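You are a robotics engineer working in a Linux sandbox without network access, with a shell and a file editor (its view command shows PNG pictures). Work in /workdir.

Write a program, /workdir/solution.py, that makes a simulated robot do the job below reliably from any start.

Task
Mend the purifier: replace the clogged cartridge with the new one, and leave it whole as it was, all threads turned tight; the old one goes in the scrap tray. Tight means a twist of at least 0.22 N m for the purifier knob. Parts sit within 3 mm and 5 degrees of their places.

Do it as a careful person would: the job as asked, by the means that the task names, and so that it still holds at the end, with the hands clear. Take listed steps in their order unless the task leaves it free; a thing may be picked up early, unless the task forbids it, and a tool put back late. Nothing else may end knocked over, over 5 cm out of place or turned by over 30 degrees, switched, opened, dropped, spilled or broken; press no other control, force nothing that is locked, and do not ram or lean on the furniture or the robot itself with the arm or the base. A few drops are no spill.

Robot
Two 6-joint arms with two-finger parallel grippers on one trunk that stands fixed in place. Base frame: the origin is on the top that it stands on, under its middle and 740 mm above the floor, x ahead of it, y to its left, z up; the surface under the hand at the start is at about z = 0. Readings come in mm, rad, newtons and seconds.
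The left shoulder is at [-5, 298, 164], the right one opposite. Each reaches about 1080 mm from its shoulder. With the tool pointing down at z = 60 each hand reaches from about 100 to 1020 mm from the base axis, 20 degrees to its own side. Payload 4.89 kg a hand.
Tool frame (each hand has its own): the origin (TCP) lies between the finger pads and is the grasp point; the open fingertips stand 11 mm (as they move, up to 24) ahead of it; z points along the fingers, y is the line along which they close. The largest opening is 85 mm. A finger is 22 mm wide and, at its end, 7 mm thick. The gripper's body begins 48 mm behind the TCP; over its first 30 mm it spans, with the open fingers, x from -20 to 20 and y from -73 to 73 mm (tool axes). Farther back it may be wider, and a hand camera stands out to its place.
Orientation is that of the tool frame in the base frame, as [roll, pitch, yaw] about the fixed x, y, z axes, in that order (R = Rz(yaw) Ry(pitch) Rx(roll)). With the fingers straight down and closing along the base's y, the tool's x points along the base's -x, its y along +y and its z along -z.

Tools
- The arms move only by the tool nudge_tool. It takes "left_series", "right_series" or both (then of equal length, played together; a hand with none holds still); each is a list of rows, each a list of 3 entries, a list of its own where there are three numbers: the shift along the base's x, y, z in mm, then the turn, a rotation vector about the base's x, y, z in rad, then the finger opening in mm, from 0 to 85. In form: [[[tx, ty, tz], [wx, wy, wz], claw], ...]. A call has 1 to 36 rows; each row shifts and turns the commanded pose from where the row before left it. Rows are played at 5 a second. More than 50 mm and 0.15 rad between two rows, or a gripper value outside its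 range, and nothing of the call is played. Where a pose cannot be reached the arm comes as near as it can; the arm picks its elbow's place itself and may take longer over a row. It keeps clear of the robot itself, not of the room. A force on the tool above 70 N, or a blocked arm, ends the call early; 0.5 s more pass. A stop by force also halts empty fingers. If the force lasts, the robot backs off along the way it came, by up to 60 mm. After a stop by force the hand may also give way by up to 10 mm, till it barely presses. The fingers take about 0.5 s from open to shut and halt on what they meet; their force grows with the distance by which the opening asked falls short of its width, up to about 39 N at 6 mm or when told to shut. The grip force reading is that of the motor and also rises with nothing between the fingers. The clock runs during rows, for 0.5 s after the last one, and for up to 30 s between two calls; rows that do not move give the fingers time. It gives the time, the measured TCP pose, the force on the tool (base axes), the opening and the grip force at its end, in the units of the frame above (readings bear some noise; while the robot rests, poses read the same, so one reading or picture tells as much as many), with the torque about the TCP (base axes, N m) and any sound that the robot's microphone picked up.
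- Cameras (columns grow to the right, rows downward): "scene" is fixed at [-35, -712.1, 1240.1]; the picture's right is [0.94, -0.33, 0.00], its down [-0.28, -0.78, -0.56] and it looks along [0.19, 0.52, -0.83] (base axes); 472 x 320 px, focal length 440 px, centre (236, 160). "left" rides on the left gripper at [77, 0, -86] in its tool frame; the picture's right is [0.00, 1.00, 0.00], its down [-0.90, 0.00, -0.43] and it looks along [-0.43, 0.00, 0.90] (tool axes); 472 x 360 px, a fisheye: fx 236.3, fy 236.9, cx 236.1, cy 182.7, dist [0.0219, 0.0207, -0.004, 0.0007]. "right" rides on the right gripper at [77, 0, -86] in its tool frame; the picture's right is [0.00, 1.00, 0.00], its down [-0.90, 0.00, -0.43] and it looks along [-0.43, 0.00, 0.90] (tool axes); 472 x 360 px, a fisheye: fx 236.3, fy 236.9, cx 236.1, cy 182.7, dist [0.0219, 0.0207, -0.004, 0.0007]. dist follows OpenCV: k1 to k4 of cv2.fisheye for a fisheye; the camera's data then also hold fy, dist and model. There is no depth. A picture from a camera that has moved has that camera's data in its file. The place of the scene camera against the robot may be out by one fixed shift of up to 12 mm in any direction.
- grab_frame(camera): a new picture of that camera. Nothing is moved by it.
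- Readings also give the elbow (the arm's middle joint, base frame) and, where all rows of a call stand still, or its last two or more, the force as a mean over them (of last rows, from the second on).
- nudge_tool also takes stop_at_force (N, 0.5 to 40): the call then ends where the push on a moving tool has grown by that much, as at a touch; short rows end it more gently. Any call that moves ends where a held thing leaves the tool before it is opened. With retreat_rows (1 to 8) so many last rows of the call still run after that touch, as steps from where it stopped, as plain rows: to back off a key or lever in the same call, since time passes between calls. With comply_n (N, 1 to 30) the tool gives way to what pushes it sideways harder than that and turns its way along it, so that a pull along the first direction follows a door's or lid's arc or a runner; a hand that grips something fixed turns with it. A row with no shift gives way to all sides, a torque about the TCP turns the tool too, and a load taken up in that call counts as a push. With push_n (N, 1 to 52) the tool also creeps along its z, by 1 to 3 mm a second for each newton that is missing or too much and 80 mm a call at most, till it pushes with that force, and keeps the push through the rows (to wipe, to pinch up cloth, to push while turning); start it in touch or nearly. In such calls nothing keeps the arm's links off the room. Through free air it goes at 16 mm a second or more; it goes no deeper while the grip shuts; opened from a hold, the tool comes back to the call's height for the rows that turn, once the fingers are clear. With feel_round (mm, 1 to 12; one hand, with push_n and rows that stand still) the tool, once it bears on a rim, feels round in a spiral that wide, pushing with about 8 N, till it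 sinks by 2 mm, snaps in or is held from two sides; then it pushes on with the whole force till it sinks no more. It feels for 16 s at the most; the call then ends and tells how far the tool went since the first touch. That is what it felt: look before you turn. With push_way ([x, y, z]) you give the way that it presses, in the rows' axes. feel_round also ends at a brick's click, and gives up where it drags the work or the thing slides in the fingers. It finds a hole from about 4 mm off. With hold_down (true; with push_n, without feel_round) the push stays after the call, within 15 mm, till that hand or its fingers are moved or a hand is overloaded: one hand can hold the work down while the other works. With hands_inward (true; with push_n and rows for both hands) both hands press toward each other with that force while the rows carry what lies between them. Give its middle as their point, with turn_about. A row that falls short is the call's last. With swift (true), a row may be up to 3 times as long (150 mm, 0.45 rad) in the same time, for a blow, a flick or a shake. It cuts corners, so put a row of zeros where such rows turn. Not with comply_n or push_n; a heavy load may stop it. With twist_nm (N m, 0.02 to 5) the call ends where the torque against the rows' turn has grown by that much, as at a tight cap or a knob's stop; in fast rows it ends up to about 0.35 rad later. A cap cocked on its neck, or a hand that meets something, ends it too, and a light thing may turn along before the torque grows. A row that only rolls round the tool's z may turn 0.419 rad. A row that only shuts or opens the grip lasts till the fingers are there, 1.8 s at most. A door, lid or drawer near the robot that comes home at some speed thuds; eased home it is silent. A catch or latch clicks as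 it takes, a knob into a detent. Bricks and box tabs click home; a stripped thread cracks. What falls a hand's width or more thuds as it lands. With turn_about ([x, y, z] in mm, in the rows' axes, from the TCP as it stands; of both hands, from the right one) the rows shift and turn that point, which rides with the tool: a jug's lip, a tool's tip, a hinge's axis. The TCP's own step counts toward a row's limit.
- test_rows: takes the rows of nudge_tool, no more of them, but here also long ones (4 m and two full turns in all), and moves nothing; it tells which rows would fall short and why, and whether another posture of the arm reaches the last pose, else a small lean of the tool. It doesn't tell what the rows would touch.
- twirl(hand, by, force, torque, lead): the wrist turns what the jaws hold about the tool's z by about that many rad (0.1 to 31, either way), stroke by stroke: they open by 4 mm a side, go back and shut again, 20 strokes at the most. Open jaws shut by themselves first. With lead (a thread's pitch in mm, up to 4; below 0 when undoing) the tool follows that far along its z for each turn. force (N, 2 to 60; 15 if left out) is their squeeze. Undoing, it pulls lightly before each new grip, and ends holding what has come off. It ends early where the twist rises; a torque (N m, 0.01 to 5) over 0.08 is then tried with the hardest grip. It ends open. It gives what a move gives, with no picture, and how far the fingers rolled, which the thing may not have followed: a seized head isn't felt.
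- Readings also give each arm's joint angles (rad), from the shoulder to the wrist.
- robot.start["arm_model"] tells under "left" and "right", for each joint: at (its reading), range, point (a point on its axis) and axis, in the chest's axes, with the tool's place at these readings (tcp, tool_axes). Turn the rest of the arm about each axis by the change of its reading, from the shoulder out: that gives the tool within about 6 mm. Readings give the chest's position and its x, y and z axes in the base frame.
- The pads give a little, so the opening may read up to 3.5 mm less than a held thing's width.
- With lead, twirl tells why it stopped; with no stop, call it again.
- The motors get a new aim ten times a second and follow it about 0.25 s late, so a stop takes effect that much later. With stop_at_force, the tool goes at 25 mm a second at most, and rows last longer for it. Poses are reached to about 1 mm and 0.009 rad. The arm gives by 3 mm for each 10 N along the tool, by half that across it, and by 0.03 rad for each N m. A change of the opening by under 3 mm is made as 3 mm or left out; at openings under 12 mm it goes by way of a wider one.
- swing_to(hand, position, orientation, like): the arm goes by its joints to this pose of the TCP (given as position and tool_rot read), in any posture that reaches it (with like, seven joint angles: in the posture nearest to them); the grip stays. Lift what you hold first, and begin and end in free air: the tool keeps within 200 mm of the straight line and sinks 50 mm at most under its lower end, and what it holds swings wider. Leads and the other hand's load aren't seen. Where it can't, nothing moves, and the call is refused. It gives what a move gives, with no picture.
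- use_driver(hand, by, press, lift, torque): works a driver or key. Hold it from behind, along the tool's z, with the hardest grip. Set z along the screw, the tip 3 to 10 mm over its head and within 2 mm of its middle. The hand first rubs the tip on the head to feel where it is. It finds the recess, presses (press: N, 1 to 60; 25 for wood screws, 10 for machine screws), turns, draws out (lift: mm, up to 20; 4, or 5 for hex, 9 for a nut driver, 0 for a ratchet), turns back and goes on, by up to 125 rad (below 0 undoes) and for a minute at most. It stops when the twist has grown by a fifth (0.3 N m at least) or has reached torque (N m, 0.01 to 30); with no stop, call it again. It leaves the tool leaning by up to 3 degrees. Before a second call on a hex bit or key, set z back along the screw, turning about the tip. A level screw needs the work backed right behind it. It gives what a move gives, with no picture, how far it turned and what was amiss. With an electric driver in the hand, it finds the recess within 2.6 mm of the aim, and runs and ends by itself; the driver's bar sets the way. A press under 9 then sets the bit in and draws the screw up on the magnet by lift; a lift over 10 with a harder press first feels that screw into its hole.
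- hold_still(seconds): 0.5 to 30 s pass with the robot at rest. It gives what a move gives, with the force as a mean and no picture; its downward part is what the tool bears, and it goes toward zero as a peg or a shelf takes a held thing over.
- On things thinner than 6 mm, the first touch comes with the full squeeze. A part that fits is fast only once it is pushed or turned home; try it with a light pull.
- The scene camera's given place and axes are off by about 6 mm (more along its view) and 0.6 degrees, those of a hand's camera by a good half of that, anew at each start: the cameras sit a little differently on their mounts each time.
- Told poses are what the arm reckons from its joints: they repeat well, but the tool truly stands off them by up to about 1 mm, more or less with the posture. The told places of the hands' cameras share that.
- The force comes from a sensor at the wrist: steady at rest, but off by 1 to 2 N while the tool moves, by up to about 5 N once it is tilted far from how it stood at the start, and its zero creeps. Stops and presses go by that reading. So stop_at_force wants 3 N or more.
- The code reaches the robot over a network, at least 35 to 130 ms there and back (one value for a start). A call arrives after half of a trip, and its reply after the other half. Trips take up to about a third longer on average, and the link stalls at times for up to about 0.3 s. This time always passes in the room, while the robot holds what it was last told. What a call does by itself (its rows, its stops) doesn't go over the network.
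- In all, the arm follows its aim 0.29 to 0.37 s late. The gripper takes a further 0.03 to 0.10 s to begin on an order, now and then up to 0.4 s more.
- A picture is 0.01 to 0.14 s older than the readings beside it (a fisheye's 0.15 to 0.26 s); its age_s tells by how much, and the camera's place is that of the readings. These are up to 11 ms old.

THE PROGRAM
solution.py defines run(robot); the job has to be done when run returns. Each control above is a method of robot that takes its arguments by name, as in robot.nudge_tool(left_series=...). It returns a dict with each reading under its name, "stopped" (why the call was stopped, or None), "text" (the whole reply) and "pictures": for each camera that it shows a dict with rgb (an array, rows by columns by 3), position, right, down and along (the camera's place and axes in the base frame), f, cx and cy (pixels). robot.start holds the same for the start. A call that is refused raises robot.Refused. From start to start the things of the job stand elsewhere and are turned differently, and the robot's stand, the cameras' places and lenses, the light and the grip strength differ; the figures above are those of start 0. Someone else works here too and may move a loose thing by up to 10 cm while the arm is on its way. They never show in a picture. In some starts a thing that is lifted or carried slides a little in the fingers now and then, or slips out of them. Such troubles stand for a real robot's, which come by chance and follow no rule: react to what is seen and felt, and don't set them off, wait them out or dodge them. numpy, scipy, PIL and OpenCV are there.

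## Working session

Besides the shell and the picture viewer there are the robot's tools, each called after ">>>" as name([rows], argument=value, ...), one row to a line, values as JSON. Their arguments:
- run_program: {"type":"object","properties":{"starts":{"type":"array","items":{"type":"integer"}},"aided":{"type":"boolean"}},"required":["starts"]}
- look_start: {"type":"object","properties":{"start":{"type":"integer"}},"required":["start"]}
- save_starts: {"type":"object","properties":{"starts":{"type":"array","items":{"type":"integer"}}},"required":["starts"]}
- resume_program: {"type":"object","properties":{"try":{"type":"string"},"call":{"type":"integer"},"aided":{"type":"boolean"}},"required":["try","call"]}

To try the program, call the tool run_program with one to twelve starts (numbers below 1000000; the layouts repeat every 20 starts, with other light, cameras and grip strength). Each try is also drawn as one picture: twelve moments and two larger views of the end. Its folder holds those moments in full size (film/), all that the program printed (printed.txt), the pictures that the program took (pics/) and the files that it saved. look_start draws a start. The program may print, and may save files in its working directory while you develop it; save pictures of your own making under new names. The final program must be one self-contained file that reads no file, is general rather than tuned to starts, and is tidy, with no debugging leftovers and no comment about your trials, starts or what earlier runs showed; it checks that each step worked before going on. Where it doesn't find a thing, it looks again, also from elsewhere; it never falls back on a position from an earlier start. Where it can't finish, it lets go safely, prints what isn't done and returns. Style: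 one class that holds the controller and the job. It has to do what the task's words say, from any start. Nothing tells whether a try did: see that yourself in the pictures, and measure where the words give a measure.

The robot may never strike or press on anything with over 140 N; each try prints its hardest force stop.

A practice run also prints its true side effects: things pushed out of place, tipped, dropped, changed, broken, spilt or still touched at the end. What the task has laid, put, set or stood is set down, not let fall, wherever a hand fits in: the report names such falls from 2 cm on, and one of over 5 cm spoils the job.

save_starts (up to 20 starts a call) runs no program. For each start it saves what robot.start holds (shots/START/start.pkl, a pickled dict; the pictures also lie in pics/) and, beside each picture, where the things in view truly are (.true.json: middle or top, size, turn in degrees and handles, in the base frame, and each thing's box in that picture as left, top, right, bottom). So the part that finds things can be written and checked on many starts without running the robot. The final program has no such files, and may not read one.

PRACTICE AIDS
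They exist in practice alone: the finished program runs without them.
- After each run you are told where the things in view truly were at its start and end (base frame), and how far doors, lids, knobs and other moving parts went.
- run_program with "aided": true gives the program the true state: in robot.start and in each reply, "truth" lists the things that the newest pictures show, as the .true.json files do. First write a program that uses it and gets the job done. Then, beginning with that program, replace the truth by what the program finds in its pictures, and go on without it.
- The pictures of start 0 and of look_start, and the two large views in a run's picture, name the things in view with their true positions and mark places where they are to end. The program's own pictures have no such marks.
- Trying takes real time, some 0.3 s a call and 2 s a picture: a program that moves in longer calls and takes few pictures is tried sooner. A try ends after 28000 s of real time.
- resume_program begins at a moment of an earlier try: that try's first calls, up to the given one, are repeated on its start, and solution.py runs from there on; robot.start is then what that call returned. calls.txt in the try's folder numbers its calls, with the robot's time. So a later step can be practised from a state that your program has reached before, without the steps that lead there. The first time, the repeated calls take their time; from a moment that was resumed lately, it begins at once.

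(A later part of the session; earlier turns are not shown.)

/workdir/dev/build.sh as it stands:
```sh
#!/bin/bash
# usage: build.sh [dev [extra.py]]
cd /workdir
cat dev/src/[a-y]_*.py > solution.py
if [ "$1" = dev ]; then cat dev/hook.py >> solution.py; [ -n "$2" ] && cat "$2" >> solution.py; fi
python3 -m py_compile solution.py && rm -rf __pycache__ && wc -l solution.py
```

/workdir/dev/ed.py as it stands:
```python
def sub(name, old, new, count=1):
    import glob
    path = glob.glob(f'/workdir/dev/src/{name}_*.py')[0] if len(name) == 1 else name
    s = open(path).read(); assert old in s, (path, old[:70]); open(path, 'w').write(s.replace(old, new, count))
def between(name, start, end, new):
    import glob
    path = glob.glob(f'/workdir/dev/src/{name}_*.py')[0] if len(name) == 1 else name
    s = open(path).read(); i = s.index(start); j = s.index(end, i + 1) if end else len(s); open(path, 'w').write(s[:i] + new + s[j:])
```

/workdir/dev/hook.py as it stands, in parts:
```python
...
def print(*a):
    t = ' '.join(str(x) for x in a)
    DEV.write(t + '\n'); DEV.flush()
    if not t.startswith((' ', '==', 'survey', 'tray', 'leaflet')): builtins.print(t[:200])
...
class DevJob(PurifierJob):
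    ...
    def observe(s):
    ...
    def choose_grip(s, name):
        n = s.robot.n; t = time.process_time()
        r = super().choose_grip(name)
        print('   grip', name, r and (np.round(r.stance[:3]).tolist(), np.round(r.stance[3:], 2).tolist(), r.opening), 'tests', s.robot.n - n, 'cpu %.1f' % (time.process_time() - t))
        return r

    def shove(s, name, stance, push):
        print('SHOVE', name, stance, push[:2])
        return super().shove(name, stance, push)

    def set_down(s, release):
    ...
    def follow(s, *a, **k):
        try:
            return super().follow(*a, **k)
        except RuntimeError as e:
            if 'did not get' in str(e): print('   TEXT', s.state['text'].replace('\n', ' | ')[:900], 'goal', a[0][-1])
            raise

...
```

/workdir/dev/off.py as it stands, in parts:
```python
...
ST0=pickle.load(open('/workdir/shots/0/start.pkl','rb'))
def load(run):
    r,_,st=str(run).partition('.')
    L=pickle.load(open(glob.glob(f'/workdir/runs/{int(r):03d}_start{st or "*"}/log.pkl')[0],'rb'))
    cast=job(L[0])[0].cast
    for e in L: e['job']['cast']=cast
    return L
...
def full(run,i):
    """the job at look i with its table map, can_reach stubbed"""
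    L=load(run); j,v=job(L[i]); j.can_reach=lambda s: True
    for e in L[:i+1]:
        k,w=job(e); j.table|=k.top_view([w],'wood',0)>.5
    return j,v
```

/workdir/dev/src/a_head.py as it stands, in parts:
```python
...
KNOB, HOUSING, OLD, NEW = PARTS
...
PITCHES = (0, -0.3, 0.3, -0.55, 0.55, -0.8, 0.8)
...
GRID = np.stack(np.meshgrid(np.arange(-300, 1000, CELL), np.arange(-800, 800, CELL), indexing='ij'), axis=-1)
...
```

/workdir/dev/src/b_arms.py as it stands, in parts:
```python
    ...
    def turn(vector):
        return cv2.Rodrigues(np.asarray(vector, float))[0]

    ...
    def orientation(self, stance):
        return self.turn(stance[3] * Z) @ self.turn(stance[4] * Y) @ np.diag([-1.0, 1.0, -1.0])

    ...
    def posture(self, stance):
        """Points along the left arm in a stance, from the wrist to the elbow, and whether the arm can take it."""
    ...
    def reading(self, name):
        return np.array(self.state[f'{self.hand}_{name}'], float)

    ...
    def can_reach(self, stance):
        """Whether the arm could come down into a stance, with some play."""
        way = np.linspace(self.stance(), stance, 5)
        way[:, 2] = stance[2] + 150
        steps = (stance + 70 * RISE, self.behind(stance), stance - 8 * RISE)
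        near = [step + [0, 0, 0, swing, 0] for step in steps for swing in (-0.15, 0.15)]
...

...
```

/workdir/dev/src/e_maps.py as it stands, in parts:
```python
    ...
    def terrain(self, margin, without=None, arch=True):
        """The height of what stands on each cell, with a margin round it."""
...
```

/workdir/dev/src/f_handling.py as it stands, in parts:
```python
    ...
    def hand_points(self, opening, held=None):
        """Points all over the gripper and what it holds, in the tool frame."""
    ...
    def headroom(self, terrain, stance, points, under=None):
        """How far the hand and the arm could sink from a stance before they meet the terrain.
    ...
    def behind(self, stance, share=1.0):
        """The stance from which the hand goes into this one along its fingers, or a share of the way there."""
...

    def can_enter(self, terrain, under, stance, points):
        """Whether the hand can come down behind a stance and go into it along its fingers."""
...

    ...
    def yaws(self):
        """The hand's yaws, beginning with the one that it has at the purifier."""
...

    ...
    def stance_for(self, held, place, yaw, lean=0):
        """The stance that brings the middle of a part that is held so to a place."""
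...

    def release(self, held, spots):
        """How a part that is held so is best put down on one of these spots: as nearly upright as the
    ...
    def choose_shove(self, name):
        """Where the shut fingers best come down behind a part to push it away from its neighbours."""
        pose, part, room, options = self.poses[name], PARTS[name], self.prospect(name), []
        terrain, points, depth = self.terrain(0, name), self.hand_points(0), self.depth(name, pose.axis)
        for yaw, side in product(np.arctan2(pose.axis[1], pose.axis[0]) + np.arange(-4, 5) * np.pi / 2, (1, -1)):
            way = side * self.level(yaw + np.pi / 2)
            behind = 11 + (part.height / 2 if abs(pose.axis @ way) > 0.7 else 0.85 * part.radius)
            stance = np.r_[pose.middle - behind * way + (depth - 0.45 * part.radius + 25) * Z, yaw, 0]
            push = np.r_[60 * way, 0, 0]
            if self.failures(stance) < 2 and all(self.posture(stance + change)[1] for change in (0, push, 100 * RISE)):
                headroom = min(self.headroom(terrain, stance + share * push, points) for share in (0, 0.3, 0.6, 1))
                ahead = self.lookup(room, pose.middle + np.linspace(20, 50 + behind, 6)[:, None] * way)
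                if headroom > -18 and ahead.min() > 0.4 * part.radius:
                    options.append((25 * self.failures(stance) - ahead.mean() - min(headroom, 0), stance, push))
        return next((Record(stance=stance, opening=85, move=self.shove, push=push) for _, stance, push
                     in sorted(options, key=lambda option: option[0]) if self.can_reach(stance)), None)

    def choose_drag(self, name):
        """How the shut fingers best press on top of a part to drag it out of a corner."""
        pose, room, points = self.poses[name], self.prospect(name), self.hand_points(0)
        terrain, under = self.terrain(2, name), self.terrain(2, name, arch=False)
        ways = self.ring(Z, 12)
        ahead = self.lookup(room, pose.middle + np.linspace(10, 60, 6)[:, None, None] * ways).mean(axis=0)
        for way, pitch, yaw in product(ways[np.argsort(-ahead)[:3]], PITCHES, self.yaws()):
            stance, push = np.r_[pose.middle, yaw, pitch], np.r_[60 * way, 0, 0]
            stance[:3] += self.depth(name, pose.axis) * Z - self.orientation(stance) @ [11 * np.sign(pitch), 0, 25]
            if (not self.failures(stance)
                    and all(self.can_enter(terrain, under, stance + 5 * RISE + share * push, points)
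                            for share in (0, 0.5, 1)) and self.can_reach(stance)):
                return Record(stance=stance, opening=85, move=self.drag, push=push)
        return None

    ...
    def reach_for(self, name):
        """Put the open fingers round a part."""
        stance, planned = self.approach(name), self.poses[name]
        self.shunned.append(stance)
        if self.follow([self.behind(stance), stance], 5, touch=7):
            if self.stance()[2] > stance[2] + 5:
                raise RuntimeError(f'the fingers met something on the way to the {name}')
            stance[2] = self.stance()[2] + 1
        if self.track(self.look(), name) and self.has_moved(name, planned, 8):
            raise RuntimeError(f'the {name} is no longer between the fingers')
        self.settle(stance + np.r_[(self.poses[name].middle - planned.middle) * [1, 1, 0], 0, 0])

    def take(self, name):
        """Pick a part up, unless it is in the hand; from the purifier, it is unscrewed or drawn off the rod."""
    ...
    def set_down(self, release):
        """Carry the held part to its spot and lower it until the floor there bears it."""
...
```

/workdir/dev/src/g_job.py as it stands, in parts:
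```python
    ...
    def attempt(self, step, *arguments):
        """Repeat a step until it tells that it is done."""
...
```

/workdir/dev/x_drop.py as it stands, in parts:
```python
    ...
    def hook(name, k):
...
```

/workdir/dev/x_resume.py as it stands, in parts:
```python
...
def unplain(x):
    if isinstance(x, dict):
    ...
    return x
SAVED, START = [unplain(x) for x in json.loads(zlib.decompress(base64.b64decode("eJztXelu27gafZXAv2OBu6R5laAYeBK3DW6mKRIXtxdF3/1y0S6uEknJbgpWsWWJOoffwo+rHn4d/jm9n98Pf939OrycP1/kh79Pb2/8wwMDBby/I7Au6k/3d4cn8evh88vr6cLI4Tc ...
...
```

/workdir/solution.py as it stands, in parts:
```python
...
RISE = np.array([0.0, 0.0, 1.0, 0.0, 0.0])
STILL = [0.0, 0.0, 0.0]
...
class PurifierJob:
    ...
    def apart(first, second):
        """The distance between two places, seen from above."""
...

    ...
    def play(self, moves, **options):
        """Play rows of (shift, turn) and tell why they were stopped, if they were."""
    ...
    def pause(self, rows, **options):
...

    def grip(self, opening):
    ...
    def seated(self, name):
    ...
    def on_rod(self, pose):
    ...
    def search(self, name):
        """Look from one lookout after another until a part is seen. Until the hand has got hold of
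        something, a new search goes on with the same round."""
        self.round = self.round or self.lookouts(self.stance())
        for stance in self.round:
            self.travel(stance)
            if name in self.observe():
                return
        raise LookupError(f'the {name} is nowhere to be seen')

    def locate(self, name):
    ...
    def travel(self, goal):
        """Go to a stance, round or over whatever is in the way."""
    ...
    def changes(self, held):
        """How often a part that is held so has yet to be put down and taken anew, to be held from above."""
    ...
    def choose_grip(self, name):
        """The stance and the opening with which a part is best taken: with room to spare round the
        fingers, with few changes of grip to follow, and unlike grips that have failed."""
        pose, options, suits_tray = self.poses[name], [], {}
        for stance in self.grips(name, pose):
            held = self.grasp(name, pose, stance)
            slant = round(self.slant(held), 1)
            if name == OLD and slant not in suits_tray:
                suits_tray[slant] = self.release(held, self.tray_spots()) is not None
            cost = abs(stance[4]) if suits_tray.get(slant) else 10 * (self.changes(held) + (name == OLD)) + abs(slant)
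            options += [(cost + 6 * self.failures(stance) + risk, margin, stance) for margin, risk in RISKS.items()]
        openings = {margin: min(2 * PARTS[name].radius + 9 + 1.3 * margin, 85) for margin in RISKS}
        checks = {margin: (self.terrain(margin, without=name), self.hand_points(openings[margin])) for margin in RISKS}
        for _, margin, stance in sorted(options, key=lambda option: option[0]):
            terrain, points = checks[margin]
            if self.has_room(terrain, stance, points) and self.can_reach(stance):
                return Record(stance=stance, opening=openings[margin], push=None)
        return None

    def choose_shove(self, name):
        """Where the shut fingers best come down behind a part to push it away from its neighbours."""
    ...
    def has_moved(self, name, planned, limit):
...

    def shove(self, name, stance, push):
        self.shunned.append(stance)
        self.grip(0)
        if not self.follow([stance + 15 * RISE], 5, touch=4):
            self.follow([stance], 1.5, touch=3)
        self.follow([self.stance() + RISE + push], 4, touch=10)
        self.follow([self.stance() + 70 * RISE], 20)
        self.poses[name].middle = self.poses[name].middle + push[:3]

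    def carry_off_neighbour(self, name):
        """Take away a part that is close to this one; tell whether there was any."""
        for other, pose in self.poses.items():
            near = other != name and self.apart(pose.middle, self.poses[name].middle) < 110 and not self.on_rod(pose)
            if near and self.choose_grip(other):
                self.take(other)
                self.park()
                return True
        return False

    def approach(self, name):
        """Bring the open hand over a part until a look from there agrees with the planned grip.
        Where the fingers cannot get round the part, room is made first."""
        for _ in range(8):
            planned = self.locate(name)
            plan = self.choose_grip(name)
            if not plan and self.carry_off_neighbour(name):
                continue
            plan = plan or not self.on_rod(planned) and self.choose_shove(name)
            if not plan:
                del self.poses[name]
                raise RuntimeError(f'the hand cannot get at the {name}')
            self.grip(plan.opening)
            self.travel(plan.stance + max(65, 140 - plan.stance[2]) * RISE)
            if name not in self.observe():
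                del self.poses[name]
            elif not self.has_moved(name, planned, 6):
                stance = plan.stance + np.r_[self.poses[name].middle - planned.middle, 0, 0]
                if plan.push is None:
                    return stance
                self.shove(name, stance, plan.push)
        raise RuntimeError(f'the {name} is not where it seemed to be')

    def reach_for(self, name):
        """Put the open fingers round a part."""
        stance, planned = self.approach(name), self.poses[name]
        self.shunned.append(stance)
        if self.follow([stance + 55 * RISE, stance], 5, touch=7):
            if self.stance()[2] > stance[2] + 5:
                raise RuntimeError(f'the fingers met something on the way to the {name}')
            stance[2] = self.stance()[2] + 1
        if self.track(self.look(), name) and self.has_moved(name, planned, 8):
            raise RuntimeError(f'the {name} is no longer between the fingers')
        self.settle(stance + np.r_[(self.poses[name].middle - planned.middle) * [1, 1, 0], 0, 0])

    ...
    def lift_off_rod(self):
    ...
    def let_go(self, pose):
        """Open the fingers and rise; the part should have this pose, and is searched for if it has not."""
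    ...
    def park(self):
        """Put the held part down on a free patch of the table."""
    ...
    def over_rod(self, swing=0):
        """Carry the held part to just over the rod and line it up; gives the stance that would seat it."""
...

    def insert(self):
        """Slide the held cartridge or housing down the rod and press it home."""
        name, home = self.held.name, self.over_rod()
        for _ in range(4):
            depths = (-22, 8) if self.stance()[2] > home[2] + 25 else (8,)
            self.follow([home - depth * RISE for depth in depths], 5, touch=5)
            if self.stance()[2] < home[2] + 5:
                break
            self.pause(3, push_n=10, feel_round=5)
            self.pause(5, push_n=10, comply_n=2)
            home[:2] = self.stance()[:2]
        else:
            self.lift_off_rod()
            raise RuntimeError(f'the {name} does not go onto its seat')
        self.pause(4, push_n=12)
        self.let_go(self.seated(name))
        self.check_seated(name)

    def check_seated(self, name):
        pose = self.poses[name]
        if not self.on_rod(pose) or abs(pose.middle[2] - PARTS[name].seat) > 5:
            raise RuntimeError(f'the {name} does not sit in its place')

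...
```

```bash
cd /workdir/dev && python3 - <<'E'
from ed import *
sub('f','[11 * np.sign(pitch), 0, 25]','[-11 * np.sign(pitch), 0, 25]')
sub('f','opening=85, move=self.shove','opening=0, move=self.shove')
sub('f','opening=85, move=self.drag','opening=0, move=self.drag')
sub('f','opening=openings[margin], push=None','opening=openings[margin], move=None')
between('f','    def shove(self','    def carry_off_neighbour','''    def shove(self, stance, push):
        if not self.follow([stance + 15 * RISE], 5, touch=4):
            self.follow([stance], 1.5, touch=3)
        self.follow([self.stance() + RISE + push], 4, touch=10)

    def drag(self, stance, push):
        self.follow([self.behind(stance) + 6 * RISE, stance + 6 * RISE, stance - 10 * RISE], 3, touch=4)
        if abs(self.stance()[2] - stance[2]) < 8:
            self.play([(push[:3] / 15, STILL)] * 15, push_n=6, push_way=[0, 0, -1])

''')
between('f','    def approach(self','    def reach_for','''    def approach(self, name):
        """Bring the open hand over a part until a look from there agrees with the planned grip.
        Where the fingers cannot get round the part, room is made first."""
        for _ in range(8):
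            planned = self.locate(name)
            plan = self.choose_grip(name)
            if not plan and self.carry_off_neighbour(name):
                continue
            plan = plan or not self.on_rod(planned) and (self.choose_shove(name) or self.choose_drag(name))
            if not plan:
                del self.poses[name]
                raise RuntimeError(f'the hand cannot get at the {name}')
            entry, self.claw = self.behind(plan.stance), min(self.claw, plan.opening)
            self.travel(entry + max(10, 140 - entry[2]) * RISE)
            self.grip(plan.opening)
            if name not in self.observe():
                del self.poses[name]
            elif not self.has_moved(name, planned, 6):
                stance = plan.stance + np.r_[self.poses[name].middle - planned.middle, 0, 0]
                self.shunned.append(stance)
                if not plan.move:
                    return stance
                plan.move(stance, plan.push)
                self.follow([self.stance() + 6 * RISE, self.behind(self.stance()) + 15 * RISE], 8, touch=20)
                self.observe()
        raise RuntimeError(f'the {name} is not where it seemed to be')

''')
sub('f','''        self.shunned.append(stance)
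        if self.follow([self.behind(stance), stance]''','''        if self.follow([self.behind(stance), stance]''')
# A2, B
sub('g','''            self.observe()
            if self.apart(self.stance_for''','''            self.observe()
            if self.changes(self.held):
                raise RuntimeError(f'the {name} has swung in the fingers')
            if self.apart(self.stance_for''')
between('g','    def insert(self','    def check_seated','''    def slides_home(self, aim):
        """Lower the held part, feeling for its way where it catches; tell whether it reaches its seat."""
        home = aim.copy()
        for _ in range(4):
            depths = (-22, 8) if self.stance()[2] > home[2] + 25 else (8,)
            self.follow([home - depth * RISE for depth in depths], 5, touch=5)
            if self.stance()[2] < home[2] + 5:
                return True
            self.pause(3, push_n=10, feel_round=5)
            self.pause(5, push_n=10, comply_n=2)
            home[:2] = self.stance()[:2]
            if self.apart(home, aim) > 8:
                break
        return False

    def insert(self):
        """Slide the held cartridge or housing down the rod and press it home."""
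        name = self.held.name
        if not self.slides_home(self.over_rod()):
            self.lift_off_rod()
            self.park()
            raise RuntimeError(f'the {name} does not go onto its seat')
        self.pause(4, push_n=12)
        self.let_go(self.seated(name))
        self.check_seated(name)

''')
sub('/workdir/dev/hook.py','''    def shove(s, name, stance, push):
        print('SHOVE', name, stance, push[:2])
        return super().shove(name, stance, push)
''','''    def shove(s, stance, push):
        print('SHOVE', stance, push[:2])
        return super().shove(stance, push)

    def drag(s, stance, push):
        print('DRAG', stance, push[:2])
        return super().drag(stance, push)
''')
E
cd .. && dev/build.sh dev dev/x_resume.py; grep -n "home\[2\] + 5" -r runs/028_start100/solution.py; grep -h "feel_round" runs/02[4-7]_*/dev.txt | cut -c1-170 | head -40
```

```text
1548 solution.py
1147:            if self.stance()[2] < home[2] + 5:
   #259 t556 nudge_tool {'push_n': 10, 'feel_round': 5} [ 234.  -126.6  110. ] F [-2.1, 1.0, 8.9] T 0.04 w 40.1  | 
   #285 t594 nudge_tool {'push_n': 10, 'feel_round': 5} [ 234.8 -130.2  116.5] F [-0.9, -0.2, 0.5] T 0.03 w 57.1  | stopped in row 3 (left hand): it sank and bears again,
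   #317 t639 nudge_tool {'push_n': 5, 'feel_round': 4} [ 235.4 -129.5  164.6] F [-0.5, -0.7, -0.3] T 0.01 w 33.7  | stopped in row 3 (left hand): it sank and bears again,
   #283 t629 nudge_tool {'push_n': 5, 'feel_round': 4} [235.3 -78.9 163.9] F [-0.3, 1.0, 0.6] T 0.0 w 33.6  | stopped in row 3 (left hand): it sank and bears again, or is
   #207 t467 nudge_tool {'push_n': 10, 'feel_round': 5} [235.5 -82.2 115.7] F [-0.5, -0.1, 0.2] T 0.03 w 56.8  | stopped in row 3 (left hand): it sank and bears again, or
   #227 t545 nudge_tool {'push_n': 10, 'feel_round': 5} [284.2 -80.  116.4] F [1.3, -0.3, 1.0] T -0.01 w 58.0  | stopped in row 3 (left hand): it sank and bears again, or
   #276 t619 nudge_tool {'push_n': 5, 'feel_round': 4} [285.1 -78.9 164.4] F [-0.1, 0.7, 1.6] T -0.05 w 33.6  | stopped in row 3 (left hand): it sank and bears again, or 
   #163 t441 nudge_tool {'push_n': 10, 'feel_round': 5} [284.8 -28.9 115.2] F [-2.1, 1.7, 10.6] T 0.01 w 58.1  | 
   #270 t613 nudge_tool {'push_n': 5, 'feel_round': 4} [285.6 -28.1 164.5] F [-1.0, 0.2, 0.8] T 0.0 w 33.7  | stopped in row 3 (left hand): it sank and bears again, or is
   #255 t577 nudge_tool {'push_n': 5, 'feel_round': 4} [ 285.9 -127.3  164.6] F [1.0, -18.0, 6.7] T 0.03 w 33.6  | 
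   #205 t489 nudge_tool {'push_n': 5, 'feel_round': 4} [ 284.6 -130.9  163.1] F [3.4, -1.4, 0.2] T 0.0 w 33.7  | stopped in row 3 (left hand): the force on the tool passe
   #187 t493 nudge_tool {'push_n': 5, 'feel_round': 4} [236.  -77.7 164.7] F [-0.7, -0.1, 1.2] T 0.03 w 33.5  | stopped in row 3 (left hand): it sank and bears again, or 
   #327 t655 nudge_tool {'push_n': 5, 'feel_round': 4} [235.  -28.8 164.8] F [-0.2, -0.1, 0.7] T 0.01 w 33.5  | stopped in row 3 (left hand): it sank and bears again, or 
   #238 t545 nudge_tool {'push_n': 10, 'feel_round': 5} [235.2 -81.5 120.7] F [-3.9, 5.1, 8.1] T 0.03 w 56.8  | 
   #241 t553 nudge_tool {'push_n': 10, 'feel_round': 5} [235.3 -79.1 120.5] F [-0.9, -1.7, 0.5] T -0.01 w 56.8  | stopped in row 3 (left hand): it sank and bears again, o
   #244 t561 nudge_tool {'push_n': 10, 'feel_round': 5} [235.8 -80.7 120.4] F [-0.8, 0.1, 0.1] T 0.0 w 56.8  | stopped in row 3 (left hand): it sank and bears again, or i
   #247 t569 nudge_tool {'push_n': 10, 'feel_round': 5} [235.  -79.1 120.4] F [0.0, -1.9, 0.3] T 0.0 w 56.8  | stopped in row 3 (left hand): it sank and bears again, or i
   #230 t519 nudge_tool {'push_n': 10, 'feel_round': 5} [184.3 -79.8 115.1] F [0.5, -0.4, 1.4] T -0.01 w 57.2  | stopped in row 3 (left hand): it sank and bears again, or
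   #161 t421 nudge_tool {'push_n': 10, 'feel_round': 5} [285.6 -80.7 116.4] F [0.1, 0.5, 2.3] T 0.0 w 58.0  | stopped in row 3 (left hand): it sank and bears again, or is
   #196 t461 nudge_tool {'push_n': 10, 'feel_round': 5} [ 285.2 -129.1  116.1] F [-0.1, -0.3, 0.7] T 0.0 w 56.8  | stopped in row 3 (left hand): it sank and bears again, 
   #263 t573 nudge_tool {'push_n': 5, 'feel_round': 4} [ 284.4 -129.9  164.2] F [10.7, 2.3, 4.5] T 0.0 w 35.6  | 
   #153 t401 nudge_tool {'push_n': 10, 'feel_round': 5} [234.9 -75.9 110.1] F [-0.3, -0.6, -0.2] T 0.02 w 39.9  | stopped in row 3 (left hand): it sank and bears again, o
   #180 t453 nudge_tool {'push_n': 10, 'feel_round': 5} [235.4 -79.6 115.6] F [-11.2, -4.6, 5.2] T 0.01 w 56.6  | 
   #159 t416 nudge_tool {'push_n': 10, 'feel_round': 5} [284.3 -29.2 115.9] F [0.0, 1.1, 1.4] T 0.0 w 58.0  | stopped in row 3 (left hand): it sank and bears again, or is
   #133 t390 nudge_tool {'push_n': 10, 'feel_round': 5} [283.7 -28.6 109.5] F [-1.0, 0.5, 7.6] T 0.0 w 41.1  | 
   #149 t439 nudge_tool {'push_n': 10, 'feel_round': 5} [235.7 -79.4 116.4] F [-7.6, -13.6, 4.7] T -0.01 w 56.9  | 
   #130 t387 nudge_tool {'push_n': 10, 'feel_round': 5} [235.  -26.9 110.4] F [-2.2, 1.4, 7.8] T 0.04 w 41.3  | 
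```

>>> resume_program(try="028_start102", call=166, aided=true)

```text
start 102: the program ran to its end; ended at 869 s after 167 calls; force stops 0; side effects: none; picture: runs/031_start102/film.png
truly, at the start (base frame, mm): new cartridge middle [337.0, -324.0, 48.0], turned -69.0 degrees; purifier housing middle [235.0, -80.0, 78.0], turned -90.0 degrees; purifier knob middle [235.0, -80.0, 142.0], turned -90.0 degrees; scrap tray top [299.0, 278.0, 4.0], turned 90.0 degrees; purifier leaflet middle [514.0, 156.0, 133.0], turned -89.0 degrees
truly, at the end (base frame, mm): purifier housing middle [236.0, -81.0, 78.0], turned -90.0 degrees; purifier knob middle [235.0, -80.0, 142.0], turned 10.0 degrees; clogged cartridge middle [302.0, 279.0, 52.0], turned -94.0 degrees; scrap tray top [299.0, 278.0, 4.0], turned 90.0 degrees; purifier leaflet middle [514.0, 156.0, 133.0], turned -89.0 degrees
SHOVE [ 260.8 -113.6   82.3   -2.6    0. ] [ 32.  -50.8]
The purifier is mended.
```

```bash
cd /workdir && grep -v "look\|seen" runs/031_start102/dev.txt | head -60 | cut -c1-200; grep -h -B3 -A3 "passed its\|force on the tool passe" runs/02[4-7]_*/dev.txt | cut -c1-220 | head -60
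```

```text
     NEWPOSE new cartridge [ 289.7 -159.8   37.6] ax [-51  81  30] agr 0.89/0.79 fill 1.00 | err [-3.3  3.2  5.6] tilt 74
== STEP <lambda> t 449.0
== STEP <lambda> knob t 449.0
== STEP <lambda> housing t 449.0
== STEP <lambda> t 449.0
== STEP put_in new cartridge t 449.0
   grip new cartridge None tests 0 cpu 0.1
     NEWPOSE new cartridge [ 292.  -163.1   32.6] ax [-49  82  29] agr 0.88/0.80 fill 1.00 | err [-1.  -0.1  0.6] tilt 74
SHOVE [ 260.8 -113.6   82.3   -2.6    0. ] [ 32.  -50.8]
   #8 t459 nudge_tool {'stop_at_force': 4} [ 260.4 -113.6  106. ] F [0.3, -0.4, 1.3] T -0.02 w 0.0  | stopped in row 11 (left hand): touch
   #9 t463 nudge_tool {'stop_at_force': 10} [ 292.3 -164.6  108. ] F [-0.5, 0.6, 0.4] T -0.02 w 0.0  | 
   #10 t467 nudge_tool {'stop_at_force': 20} [ 292.  -164.3  178.2] F [0.1, -0.9, 0.5] T -0.03 w 0.0  | 
   grip new cartridge ([308.0, -191.0, 30.0], [-1.02, 0.55], 51.0) tests 1 cpu 0.1
   #18 t481 nudge_tool {'stop_at_force': 7} [ 309.  -189.2   34.7] F [0.6, -0.6, 2.3] T 0.04 w 50.8  | 
   #25 t489 nudge_tool {'stop_at_force': 10} [ 300.2 -215.5   72.7] F [1.1, -0.2, 2.2] T 0.09 w 39.6  | 
     HELD [27.7  0.  17. ] new cartridge [ 283.5 -187.6   73.3] ax [-50  82  28] agr 0.94/0.49 fill 1.00 | err [-1.5  1.4  1.3] tilt 74 true in hand [25.3  0.6 17.1]
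   release new cartridge [ 201. -230.   30.] [-3.34, 0.27] axis [ 1.  -0.2  0. ]
     HELD [25.6 -0.  16.7] new cartridge [ 230.  -235.    58.5] ax [ 98 -19  -1] agr 0.85/0.49 fill 1.00 | err [-0.  -0.   0.5] tilt 90 true in hand [25.5 -0.1 17.2]
   #32 t502 nudge_tool {'stop_at_force': 4} [ 201.2 -230.5   29.9] F [-0.1, 0.4, 0.9] T -0.03 w 39.6  | stopped in row 16 (left hand): touch
   grip new cartridge ([213.0, -232.0, 30.0], [-3.33, -0.3], 69.2) tests 1 cpu 0.1
   #42 t516 nudge_tool {'stop_at_force': 7} [ 212.4 -232.2   30.1] F [0.2, 0.2, 1.5] T -0.01 w 69.7  | 
     HELD [18.1 -0.   3. ] new cartridge [ 237.6 -236.7   55.9] ax [ 98 -19   2] agr 0.75/0.74 fill 1.00 | err [-0.4 -0.7  1.9] tilt 90 true in hand [18.9 -0.7  4.7]
   release new cartridge [169.  40.  29.] [-2.29, -0.32] axis [ 0.7  0.8 -0. ]
     HELD [19.3  0.   2.7] new cartridge [180.2  52.4  58.9] ax [66 75  0] agr 0.79/0.74 fill 1.00 | err [0.2 1.4 1.9] tilt 91 true in hand [18.7  0.7  4.9]
   #54 t533 nudge_tool {'stop_at_force': 4} [170.   40.4  31.2] F [0.8, 0.2, 0.2] T -0.08 w 39.6  | stopped in row 15 (left hand): touch
   grip new cartridge ([198.0, 74.0, 27.0], [0.85, 0.8], 69.2) tests 1 cpu 0.0
   #64 t553 nudge_tool {'stop_at_force': 7} [197.5  72.8  29.5] F [2.1, 0.2, 1.2] T -0.22 w 69.7  | 
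     HELD [15.2  0.  24.3] new cartridge [200.3  77.7  62.3] ax [65 76 -2] agr 0.69/0.48 fill 0.97 | err [-0.7 -0.3  0.3] tilt 90 true in hand [14.5 -0.3 24.1]
   release new cartridge [184.  57.  75.] [-2.29, -0.8] axis [-0. -0.  1.]
     HELD [14.7 -0.  26.2] new cartridge [178.8  50.7  84.5] ax [ -2  -2 100] agr 0.76/0.49 fill 0.93 | err [-1.2 -1.3 -0.5] tilt 1 true in hand [15.5 -0.  24.6]
   #76 t572 nudge_tool {'stop_at_force': 4} [184.9  56.5  75.8] F [1.5, 0.1, 1.9] T -0.2 w 40.0  | stopped in row 15 (left hand): touch
   grip new cartridge ([181.0, 53.0, 86.0], [-0.98, 0.0], 69.2) tests 1 cpu 0.0
   #86 t589 nudge_tool {'stop_at_force': 7} [177.7  52.2  85.2] F [0.5, 0.0, 1.0] T -0.03 w 69.1  | 
     HELD [ 1.7  0.  36.2] new cartridge [177.5  54.2  76. ] ax [ -1   1 100] agr 0.77/0.56 fill 1.00 | err [-2.5  3.2  2. ] tilt 0 true in hand [-2.4  0.4 38.2]
     HELD [ 1.8 -0.  36. ] new cartridge [234.1 -79.3 201.2] ax [  0   0 100] agr 0.79/0.55 fill 1.00 | err [-1.9  2.7  2.2] tilt 1 true in hand [-1.6  0.2 38.1]
   #100 t609 nudge_tool {'stop_at_force': 5} [235.  -80.8 110.2] F [0.0, -0.3, 1.4] T -0.03 w 41.2  | stopped in row 29 (left hand): touch
   #101 t611 nudge_tool {'push_n': 12} [234.5 -80.6 110.1] F [-3.2, 3.2, 11.7] T -0.03 w 41.2  | 
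== STEP put_in housing t 614.9
   grip housing ([334.0, 32.0, 92.0], [-0.98, 0.0], 85) tests 1 cpu 0.0
   #111 t624 nudge_tool {'stop_at_force': 7} [333.2  31.3  91.3] F [0.6, -0.1, 0.5] T -0.02 w 85.1  | 
     HELD [ 0.8  0.  37.3] housing [332.7  31.9  80.8] ax [  0   0 100] agr 0.76/0.72 fill 1.00 | err [-1.3  0.9  0.8] tilt 0 true in hand [-0.7  0.7 38.1]
     HELD [ 0.7  0.  37.4] housing [233.9 -79.4 207. ] ax [  1  -1 100] agr 0.82/0.71 fill 1.00 | err [-1.1  0.6 -0. ] tilt 0 true in hand [-0.4  0.6 37.4]
   #123 t643 nudge_tool {'stop_at_force': 5} [234.6 -80.4 115.7] F [0.3, 0.3, 1.2] T -0.02 w 56.9  | stopped in row 29 (left hand): touch
   #124 t645 nudge_tool {'push_n': 12} [234.8 -80.4 115.6] F [-0.3, 2.9, 11.1] T -0.03 w 56.9  | 
== STEP screw_on t 648.9
   grip knob ([130.0, -178.0, 25.0], [-0.98, 0.0], 63.2) tests 1 cpu 0.0
   #134 t660 nudge_tool {'stop_at_force': 7} [ 130.6 -178.7   24.7] F [-0.1, 0.1, 1.3] T -0.04 w 63.2  | 
     HELD [-0.3 -0.  15. ] knob [ 132.  -179.9   36.9] ax [  0   0 100] agr 0.81/0.58 fill 1.00 | err [ 0.   0.1 -0.1] tilt 0 true in hand [-0.3 -0.  14.9]
     HELD [-1.   0.  13.6] knob [234.5 -78.1 163.9] ax [  0   0 100] agr 0.75/0.61 fill 1.00 | err [-0.5  0.9  0.9] tilt 0 true in hand [-0.3 -0.7 14.5]
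     HELD [-1.2  0.  13.8] knob [233.8 -79.2 163. ] ax [  0   0 100] agr 0.82/0.60 fill 1.00 | err [-0.2  0.8  1. ] tilt 0 true in hand [-0.5 -0.5 14.8]
   #153 t682 nudge_tool {'stop_at_force': 3} [234.  -80.3 165.7] F [2.2, 0.5, 0.2] T -0.02 w 34.0  | stopped in row 13 (left hand): touch
   #154 t684 nudge_tool {'push_n': 5, 'comply_n': 2} [234.3 -80.6 164.5] F [-0.2, 1.0, 5.8] T -0.01 w 34.0  | 
   #155 t688 nudge_tool {'push_n': 5, 'twist_nm': 0.2} [234.8 -80.1 163.8] F [4.2, 0.7, 2.5] T 0.0 w 34.0  | 
   #156 t689 nudge_tool {'stop_at_force': 8} [234.8 -80.1 163.8] F [0.7, 0.1, 0.5] T -0.04 w 34.0  | stopped in row 4 (left hand): touch
   #158 t755 twirl {'by': 31, 'force': 35, 'lead': 1.25, 'torque': 0.38} [234.6 -80.2 160. ] F [-0.2, -0.1, 0.3] T -0.04 w 50.4 16.581 | 
   #159 t821 twirl {'by': 31, 'force': 35, 'lead': 1.25, 'torque': 0.38} [234.1 -80.2 157.8] F [-0.3, -0.4, 0.7] T -0.03 w 50.4 15.708 | 
   #160 t847 twirl {'by': 31, 'force': 35, 'lead': 1.25, 'torque': 0.38} [234.4 -80.1 157.1] F [0.3, 0.0, 0.3] T -0.03 w 50.4 2.025 | the twist at the wrist rose to the torque asked for
   #161 t860 twirl {'by': 31, 'force': 35, 'lead': 1.25, 'torque': 0.38} [234.3 -80.5 157. ] F [0.5, -0.3, 0.7] T -0.01 w 50.4 0.0 | the twist at the wrist rose to the torque asked for
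The purifier is mended.
   #203 look 44 t481 at [ 286.  -129.6  177.8    1.2    0. ] w 34.0
     HELD [ 2.3 -0.  13.7] knob [ 285.2 -131.8  164.1] ax [  0   0 100] agr 0.89/0.57 fill 1.00 | err [0.2 0.2 0.1] tilt 0 true in hand [ 2.6  0.2 13.8]
   #204 t485 nudge_tool {'stop_at_force': 3} [ 286.4 -129.2  165. ] F [0.1, -0.1, 0.6] T 0.01 w 34.0  | stopped in row 16 (left hand): touch
   #205 t489 nudge_tool {'push_n': 5, 'feel_round': 4} [ 284.6 -130.9  163.1] F [3.4, -1.4, 0.2] T 0.0 w 33.7  | stopped in row 3 (left hand): the force on the tool passed its limit at 70 N (the readings are from after t
   #206 t491 nudge_tool {'push_n': 5, 'comply_n': 2} [ 284.6 -130.9  163.1] F [-0.4, 0.7, 5.3] T 0.03 w 33.7  | 
   #207 t495 nudge_tool {'push_n': 5, 'twist_nm': 0.2} [ 286.2 -129.3  162.4] F [4.9, 5.6, 5.1] T 0.05 w 33.7  | 
   #208 t496 nudge_tool {'stop_at_force': 8} [ 286.2 -129.3  162.4] F [5.0, 2.6, 2.1] T -0.01 w 33.7  | stopped in row 4 (left hand): touch
```

```bash
cd /workdir/dev && cat > mkres.py <<'E'
"""mkres.py RUN.START LOOK body.py -> x_res.py that restores the job state of that look and runs body(job)"""
from off import *
import base64, zlib, json
r,i=sys.argv[1],int(sys.argv[2]); j,v=full(r,i); e=load(r)[i]
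S={k:getattr(j,k) for k in ('bases','wall','mount','cast','centre','spout','tray','leaflet','poses','held')}
S['table']=np.packbits(j.table); S['wall']=S['bases']['left'][1]+85
start={k:ST0[k] for k in ('chest position','chest axes','arm_model')}
def plain(x):
    if isinstance(x,Record): return {'_rec':{k:plain(v) for k,v in vars(x).items()}}
    if isinstance(x,dict): return {k:plain(v) for k,v in x.items()}
    if isinstance(x,np.ndarray): return {'_arr':x.tolist(),'dt':str(x.dtype)}
    if isinstance(x,np.generic): return x.item()
    if isinstance(x,(list,tuple)): return [plain(v) for v in x]
    return x
blob=base64.b64encode(zlib.compress(json.dumps(plain([S,start])).encode())).decode()
head=open('x_resume.py').read().split('SAVED, START')[0]
open('x_res.py','w').write(head+f'''SAVED, START = [unplain(x) for x in json.loads(zlib.decompress(base64.b64decode("{blob}")))]
'''+open(sys.argv[3]).read()+'''
def run(robot):
    for k, v in START.items(): robot.start.setdefault(k, v)
    job = DevJob(robot)
    for k, v in SAVED.items(): setattr(job, k, v)
    job.table = np.unpackbits(job.table)[:GRID.shape[0] * GRID.shape[1]].reshape(GRID.shape[:2]).astype(bool)
    job.claw = 0.0 if job.held else float(job.reading('grip_width'))
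    try:
        job.observe()
        body(job)
    finally:
        pickle.dump(job.log, open('log.pkl', 'wb'))
''')
print('resume at call',e['n'],'poses',list(j.poses),'held',j.held and j.held.name)
E
grep -n "look\|STEP\|release" ../runs/027_start63/dev.txt | sed -n 1,14p | cut -c1-120
cat > body_drag.py <<'E'
def body(job):
    A = job.turn(job.spout * Z)
    def drag_to(goal, pitches):
        pose = job.poses[KNOB]; push = np.r_[(goal - pose.middle)[:2], 0, 0, 0]
        n = np.linalg.norm(push); push *= min(1, 70 / n)
        T, U, P = job.terrain(2, KNOB), job.terrain(2, KNOB, arch=False), job.hand_points(0)
        for pitch, yaw in product(pitches, job.yaws()):
            stance = np.r_[pose.middle, yaw, pitch]
            stance[:3] += 10 * Z - job.orientation(stance) @ [-11 * np.sign(pitch), 0, 25]
            if all(job.can_enter(T, U, stance + 5 * RISE + s * push, P) for s in (0, .5, 1)) and job.can_reach(stance): break
        else:
            print('no way'); return
        entry = job.behind(stance); job.claw = 0
        job.travel(entry + max(10, 140 - entry[2]) * RISE); job.observe()
        job.drag(stance, push)
        job.follow([job.stance() + 6 * RISE, job.behind(job.stance()) + 15 * RISE], 8, touch=20)
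        job.observe()
        print('moved', (job.poses[KNOB].middle - pose.middle), 'asked', push[:2], 'local', (job.poses[KNOB].middle - job.centre) @ A)
    for goal, pitches in (((0, -140), PITCHES), ((0, -140), PITCHES[1:]), ((0, -140), PITCHES[3:]), ((60, -100), PITCHES[5:]), ((74, -42), PITCHES), ((74, -42), PITCHES), ((74, -42), PITCHES)):
        goal = job.centre + A @ [*goal, 0]
        if job.apart(goal, job.poses[KNOB].middle) > 5: drag_to(goal, pitches)
    job.attempt(job.take_upright, KNOB)
    job.park()
E
```

```text
1:== STEP survey t 0.0
5:== STEP set_aside knob t 60.2
7:   #39 look 11 t68 at [234.2 -80.4 221.3  -1.    0. ] w 63.1
14:   #52 look 13 t266 at [235.  -80.1 185.1   1.6   0. ] w 33.4
16:   release knob [320.  36.  26.] [-0.98, -0.0] axis [ 0. -0.  1.]
17:   #56 look 14 t273 at [319.6  35.5  64.4  -1.    0. ] w 33.4
20:   #61 look 15 t281 at [320.1  35.8  94.9  -1.   -0. ] w 55.9
22:== STEP set_aside housing t 280.6
24:   #66 look 16 t286 at [233.6 -79.9 180.8  -1.   -0. ] w 85.1
27:   #75 look 18 t297 at [233.2 -79.1 246.1  -1.    0. ] w 56.6
29:   release housing [ 128. -184.   93.] [-0.98, -0.01] axis [-0.  0.  1.]
30:   #79 look 19 t302 at [ 127.9 -184.4  130.6   -1.    -0. ] w 56.6
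33:   #84 look 20 t310 at [ 128.  -184.   163.4   -1.    -0. ] w 77.9
35:== STEP scrap t 309.5
```

```bash
cd /workdir/dev && python3 - <<'E'
from ed import *
sub('/workdir/dev/body_drag.py','''    for goal, pitches in (((0, -140), PITCHES), ((0, -140), PITCHES[1:]), ((0, -140), PITCHES[3:]), ((60, -100), PITCHES[5:]),''','''    job.take(KNOB)
    job.set_down(job.release(job.held, [(job.centre + A @ [-90, -150, 0])[:2]]))
    for goal, pitches in (((-40, -150), PITCHES), ((0, -180), PITCHES[1:]), ((40, -150), PITCHES[3:]), ((70, -100), PITCHES[5:]),''')
E
python3 mkres.py 27.63 15 body_drag.py && cd .. && dev/build.sh dev dev/x_res.py
```

```text
resume at call 61 poses ['housing', 'clogged cartridge', 'new cartridge', 'knob'] held None
1572 solution.py
```

>>> resume_program(try="027_start63", call=61, aided=true)

```text
start 63: the program ran to its end; ended at 407 s after 74 calls; force stops 0; side effects: none; picture: runs/032_start63/film.png
truly, at the start (base frame, mm): new cartridge middle [294.0, -176.0, 48.0], turned 86.0 degrees; purifier housing middle [235.0, -80.0, 78.0], turned -90.0 degrees; purifier knob middle [235.0, -80.0, 142.0], turned -90.0 degrees; scrap tray top [215.0, 195.0, 4.0], turned 122.0 degrees; purifier leaflet middle [536.0, -34.0, 133.0], turned -71.0 degrees
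truly, at the end (base frame, mm): new cartridge middle [305.0, -171.0, 48.0], turned 86.0 degrees; purifier housing middle [235.0, -80.0, 78.0], turned -90.0 degrees; purifier knob middle [317.0, 40.0, 10.0], turned 176.0 degrees; scrap tray top [215.0, 195.0, 4.0], turned 122.0 degrees; scrap tray middle [215.0, 195.0, 15.0], turned -58.0 degrees; purifier leaflet middle [536.0, -34.0, 133.0], turned -71.0 degrees
DRAG [ 136.1 -224.5   45.    -1.     0. ] [50.3 -3.2]
moved [49.6 -3.9  0. ] asked [50.3 -3.2] local [ -40.6 -150.7   10. ]
DRAG [ 187.4 -231.    47.1   -1.    -0.3] [ 39.1 -31.4]
moved [ 37.7 -31.4   0. ] asked [ 39.1 -31.4] local [  -1.4 -180.    10. ]
DRAG [ 220.6 -257.3   47.1   -0.7   -0.6] [42.9 27.8]
moved [43.4 27.   0. ] asked [42.9 27.8] local [  40.6 -150.8   10. ]
no way
no way
no way
no way
```

```bash
cd /workdir && grep -n "DRAG\|cartridge\|grip\|nudge" runs/032_start63/dev.txt | cut -c1-170 | tail -32; grep -n "look\|STEP" runs/027_start63/dev.txt | tail -12 | cut -c1-100
```

```text
3:   grip knob ([319.0, 36.0, 25.0], [-0.98, 0.0], 63.2) tests 1 cpu 0.0
6:   #8 t291 nudge_tool {'stop_at_force': 7} [319.7  35.6  25.8] F [-0.3, -0.5, 0.3] T 0.01 w 63.1  | 
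12:   #19 t307 nudge_tool {'stop_at_force': 4} [ 136.6 -224.2   25.9] F [-0.5, -0.7, 0.7] T 0.01 w 33.4  | stopped in row 15 (left hand): touch
17:DRAG [ 136.1 -224.5   45.    -1.     0. ] [50.3 -3.2]
18:   #28 t321 nudge_tool {'stop_at_force': 4} [ 136.5 -224.7   43.5] F [-0.6, -0.2, 1.0] T 0.01 w 0.0  | stopped in row 36 (left hand): touch
19:   #29 t324 nudge_tool {'push_n': 6, 'push_way': [0, 0, -1]} [ 186.4 -228.2   43.6] F [-2.7, -0.3, 5.3] T 0.0 w 0.0  | 
20:   #30 t328 nudge_tool {'stop_at_force': 20} [ 187.1 -227.5  111.4] F [-0.5, -0.3, -0.6] T 0.0 w 0.0  | 
26:DRAG [ 187.4 -231.    47.1   -1.    -0.3] [ 39.1 -31.4]
27:   #37 t341 nudge_tool {'stop_at_force': 4} [ 186.6 -230.5   45.9] F [-0.3, -0.6, 1.4] T 0.07 w 0.0  | stopped in row 36 (left hand): touch
28:   #38 t344 nudge_tool {'push_n': 6, 'push_way': [0, 0, -1]} [ 225.4 -261.9   45.7] F [-2.2, 1.3, 6.9] T 0.06 w 0.0  | 
29:   #39 t348 nudge_tool {'stop_at_force': 20} [ 214.1 -244.6  126.2] F [-0.2, -0.5, -0.2] T 0.05 w 0.0  | 
34:DRAG [ 220.6 -257.3   47.1   -0.7   -0.6] [42.9 27.8]
35:   #46 t362 nudge_tool {'stop_at_force': 4} [ 222.  -257.7   46.8] F [0.3, -0.4, -0.3] T 0.02 w 0.0  | 
36:   #47 t363 nudge_tool {'stop_at_force': 4} [ 220.9 -257.6   45.9] F [0.0, -0.5, 0.5] T 0.05 w 0.0  | stopped in row 4 (left hand): touch
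37:   #48 t367 nudge_tool {'push_n': 6, 'push_way': [0, 0, -1]} [ 263.9 -229.3   45.9] F [-0.8, -1.7, 4.3] T 0.08 w 0.0  | 
38:   #49 t371 nudge_tool {'stop_at_force': 20} [ 230.5 -199.7  131.4] F [0.2, -0.3, -0.1] T 0.01 w 0.0  | 
41:     NEWPOSE new cartridge [ 302.9 -169.9   47.5] ax [  0   0 100] agr 0.69/0.80 fill 1.00 | err [-2.1  1.1 -0.5] tilt 0
48:   grip knob ([267.0, -233.0, 25.0], [0.85, 0.0], 55.4) tests 1 cpu 0.1
51:   #57 t386 nudge_tool {'stop_at_force': 7} [ 265.3 -233.2   23.3] F [-0.1, -0.1, 0.2] T 0.03 w 55.1  | 
57:   #70 t403 nudge_tool {'stop_at_force': 4} [316.4  39.8  24.8] F [-0.5, -0.7, 0.2] T 0.03 w 35.7  | stopped in row 16 (left hand): touch
76:== STEP put_in housing t 408.8
78:   #165 look 36 t414 at [ 126.8 -183.7  157.6   -1.     0. ] w 85.1
81:   #172 look 38 t422 at [ 127.4 -184.7  116.7   -1.     0. ] w 56.6
83:   #178 look 39 t429 at [234.3 -80.9 244.3  -1.   -0. ] w 56.6
90:   #187 look 40 t461 at [235.5 -78.7 180.9  -1.    0. ] w 77.9
92:== STEP screw_on t 461.0
94:   #192 look 41 t466 at [319.   37.1 141.   -1.   -0. ] w 63.1
97:   #200 look 43 t477 at [319.9  35.   49.9  -1.    0. ] w 33.4
99:   #204 look 44 t485 at [234.  -79.7 178.6   1.2  -0. ] w 33.4
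109:   #216 look 45 t660 at [235.  -79.7 221.8  -2.2   0. ] w 50.5
112:== STEP look_over t 660.4
113:   #219 look 46 t668 at [235.4 -79.4 338.5   0.6   0. ] w 50.5
```

```bash
cd /workdir/dev && python3 - <<'E'
from ed import *
between('/workdir/dev/body_drag.py','    job.take(KNOB)',None,'''    job.take(KNOB)
    job.set_down(job.release(job.held, [(job.centre + A @ [30, -130, 0])[:2]]))
    for goal, pitches in (((55, -75), PITCHES), ((66, -55), PITCHES), ((74, -42), PITCHES), ((74, -42), PITCHES)):
        goal = job.centre + A @ [*goal, 0]
        if job.apart(goal, job.poses[KNOB].middle) > 4: drag_to(goal, pitches)
    job.attempt(job.take_upright, KNOB)
    job.park()
''')
E
python3 mkres.py 27.63 40 body_drag.py && cd .. && dev/build.sh dev dev/x_res.py
```

```text
resume at call 187 poses ['knob', 'clogged cartridge', 'new cartridge', 'housing'] held None
1572 solution.py
```

>>> resume_program(try="027_start63", call=187, aided=true)

```text
start 63: the program crashed; ended at 483 s after 17 calls; force stops 3, the hardest at 107 N; side effects: wf cartridge is still touched; wf knob is still touched; picture: runs/033_start63/film.png
truly, at the start (base frame, mm): new cartridge middle [294.0, -176.0, 48.0], turned 86.0 degrees; purifier housing middle [235.0, -80.0, 78.0], turned -90.0 degrees; purifier knob middle [235.0, -80.0, 142.0], turned -90.0 degrees; scrap tray top [215.0, 195.0, 4.0], turned 122.0 degrees; purifier leaflet middle [536.0, -34.0, 133.0], turned -71.0 degrees
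truly, at the end (base frame, mm): new cartridge middle [300.0, -206.0, 47.0], turned 88.0 degrees; purifier housing middle [129.0, -185.0, 54.0], turned -90.0 degrees; purifier knob middle [261.0, -216.0, 102.0], turned -79.0 degrees; clogged cartridge middle [102.0, 1.0, 20.0], turned -159.0 degrees; scrap tray top [241.0, 200.0, 4.0], turned 124.0 degrees; purifier leaflet middle [536.0, -34.0, 133.0], turned -71.0 degrees; scrap tray middle [241.0, 200.0, 15.0], turned -56.0 degrees
Traceback (most recent call last):
  File "solution.py", line 1570, in run
    body(job)
    ~~~~^^^^^
  File "solution.py", line 1555, in body
    job.set_down(job.release(job.held, [(job.centre + A @ [30, -130, 0])[:2]]))
    ~~~~~~~~~~~~^^^^^^^^^^^^^^^^^^^^^^^^^^^^^^^^^^^^^^^^^^^^^^^^^^^^^^^^^^^^^^^
  File "solution.py", line 1501, in set_down
    return super().set_down(release)
           ~~~~~~~~~~~~~~~~^^^^^^^^^
  File "solution.py", line 1161, in set_down
    self.travel(stance + (TRAY.rim + 8 - floor) * RISE)
    ~~~~~~~~~~~^^^^^^^^^^^^^^^^^^^^^^^^^^^^^^^^^^^^^^^^
  File "solution.py", line 916, in travel
    self.follow([*path, goal], 26 if self.held else 45)
    ~~~~~~~~~~~^^^^^^^^^^^^^^^^^^^^^^^^^^^^^^^^^^^^^^^^
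  File "solution.py", line 1505, in follow
    return super().follow(*a, **k)
           ~~~~~~~~~~~~~~^^^^^^^^^
  File "solution.py", line 236, in follow
    raise RuntimeError(f'the arm did not get where it was sent ({stop or "it fell short"})')
RuntimeError: the arm did not get where it was sent (stopped in row 22 (left hand): the force on the tool passed its limit at 85 N (the readings are from after the stop); the commanded pose is now the measured one)
```

```bash
cd /workdir/dev && cat > x_near.py <<'E'


def SETUP(job):
    """drop parts near the spout, from as low as the hand may go there"""
    seed = int(abs(job.robot.start['pictures']['left']['position'][0]) * 1000 + abs(job.robot.start['pictures']['scene']['position'][1]) * 10) + SEED
    rng = np.random.default_rng(seed)
    left = {n for n in (KNOB, HOUSING, NEW) if rng.random() < RATE} or {KNOB}
    inner = job.over_rod

    def over_rod(swing=0):
        name = job.held.name
        if name in left:
            left.remove(name)
            A = job.turn(job.spout * Z)
            local = [rng.uniform(55, 115), rng.uniform(-80, -25) if rng.random() < 0.8 else rng.uniform(35, 70), 0]
            T, P = job.terrain(8), job.hand_points(85, job.held)
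            best = None
            for yaw in job.yaws()[:13]:
                st = job.stance_for(job.held, job.centre + A @ local + 60 * Z, yaw)
                st[2] -= job.headroom(T, st, P) - 3
                if job.posture(st)[1] and (best is None or st[2] < best[2] - 3): best = st
            job.travel(best)
            print('FORCED DROP', name, np.round(local[:2]), 'from', round(best[2]))
            w = min(job.reading('grip_width') + 14, 85); z = [[0, 0, 0], [0, 0, 0]]
            job.robot.nudge_tool(left_series=[z + [w]] * 4)
            job.claw = 0; job.pause(4)
        return inner(swing)
    job.over_rod = over_rod


SEED, RATE = 1, 0.55
E
cd .. && dev/build.sh dev dev/x_near.py
```

```text
1557 solution.py
```

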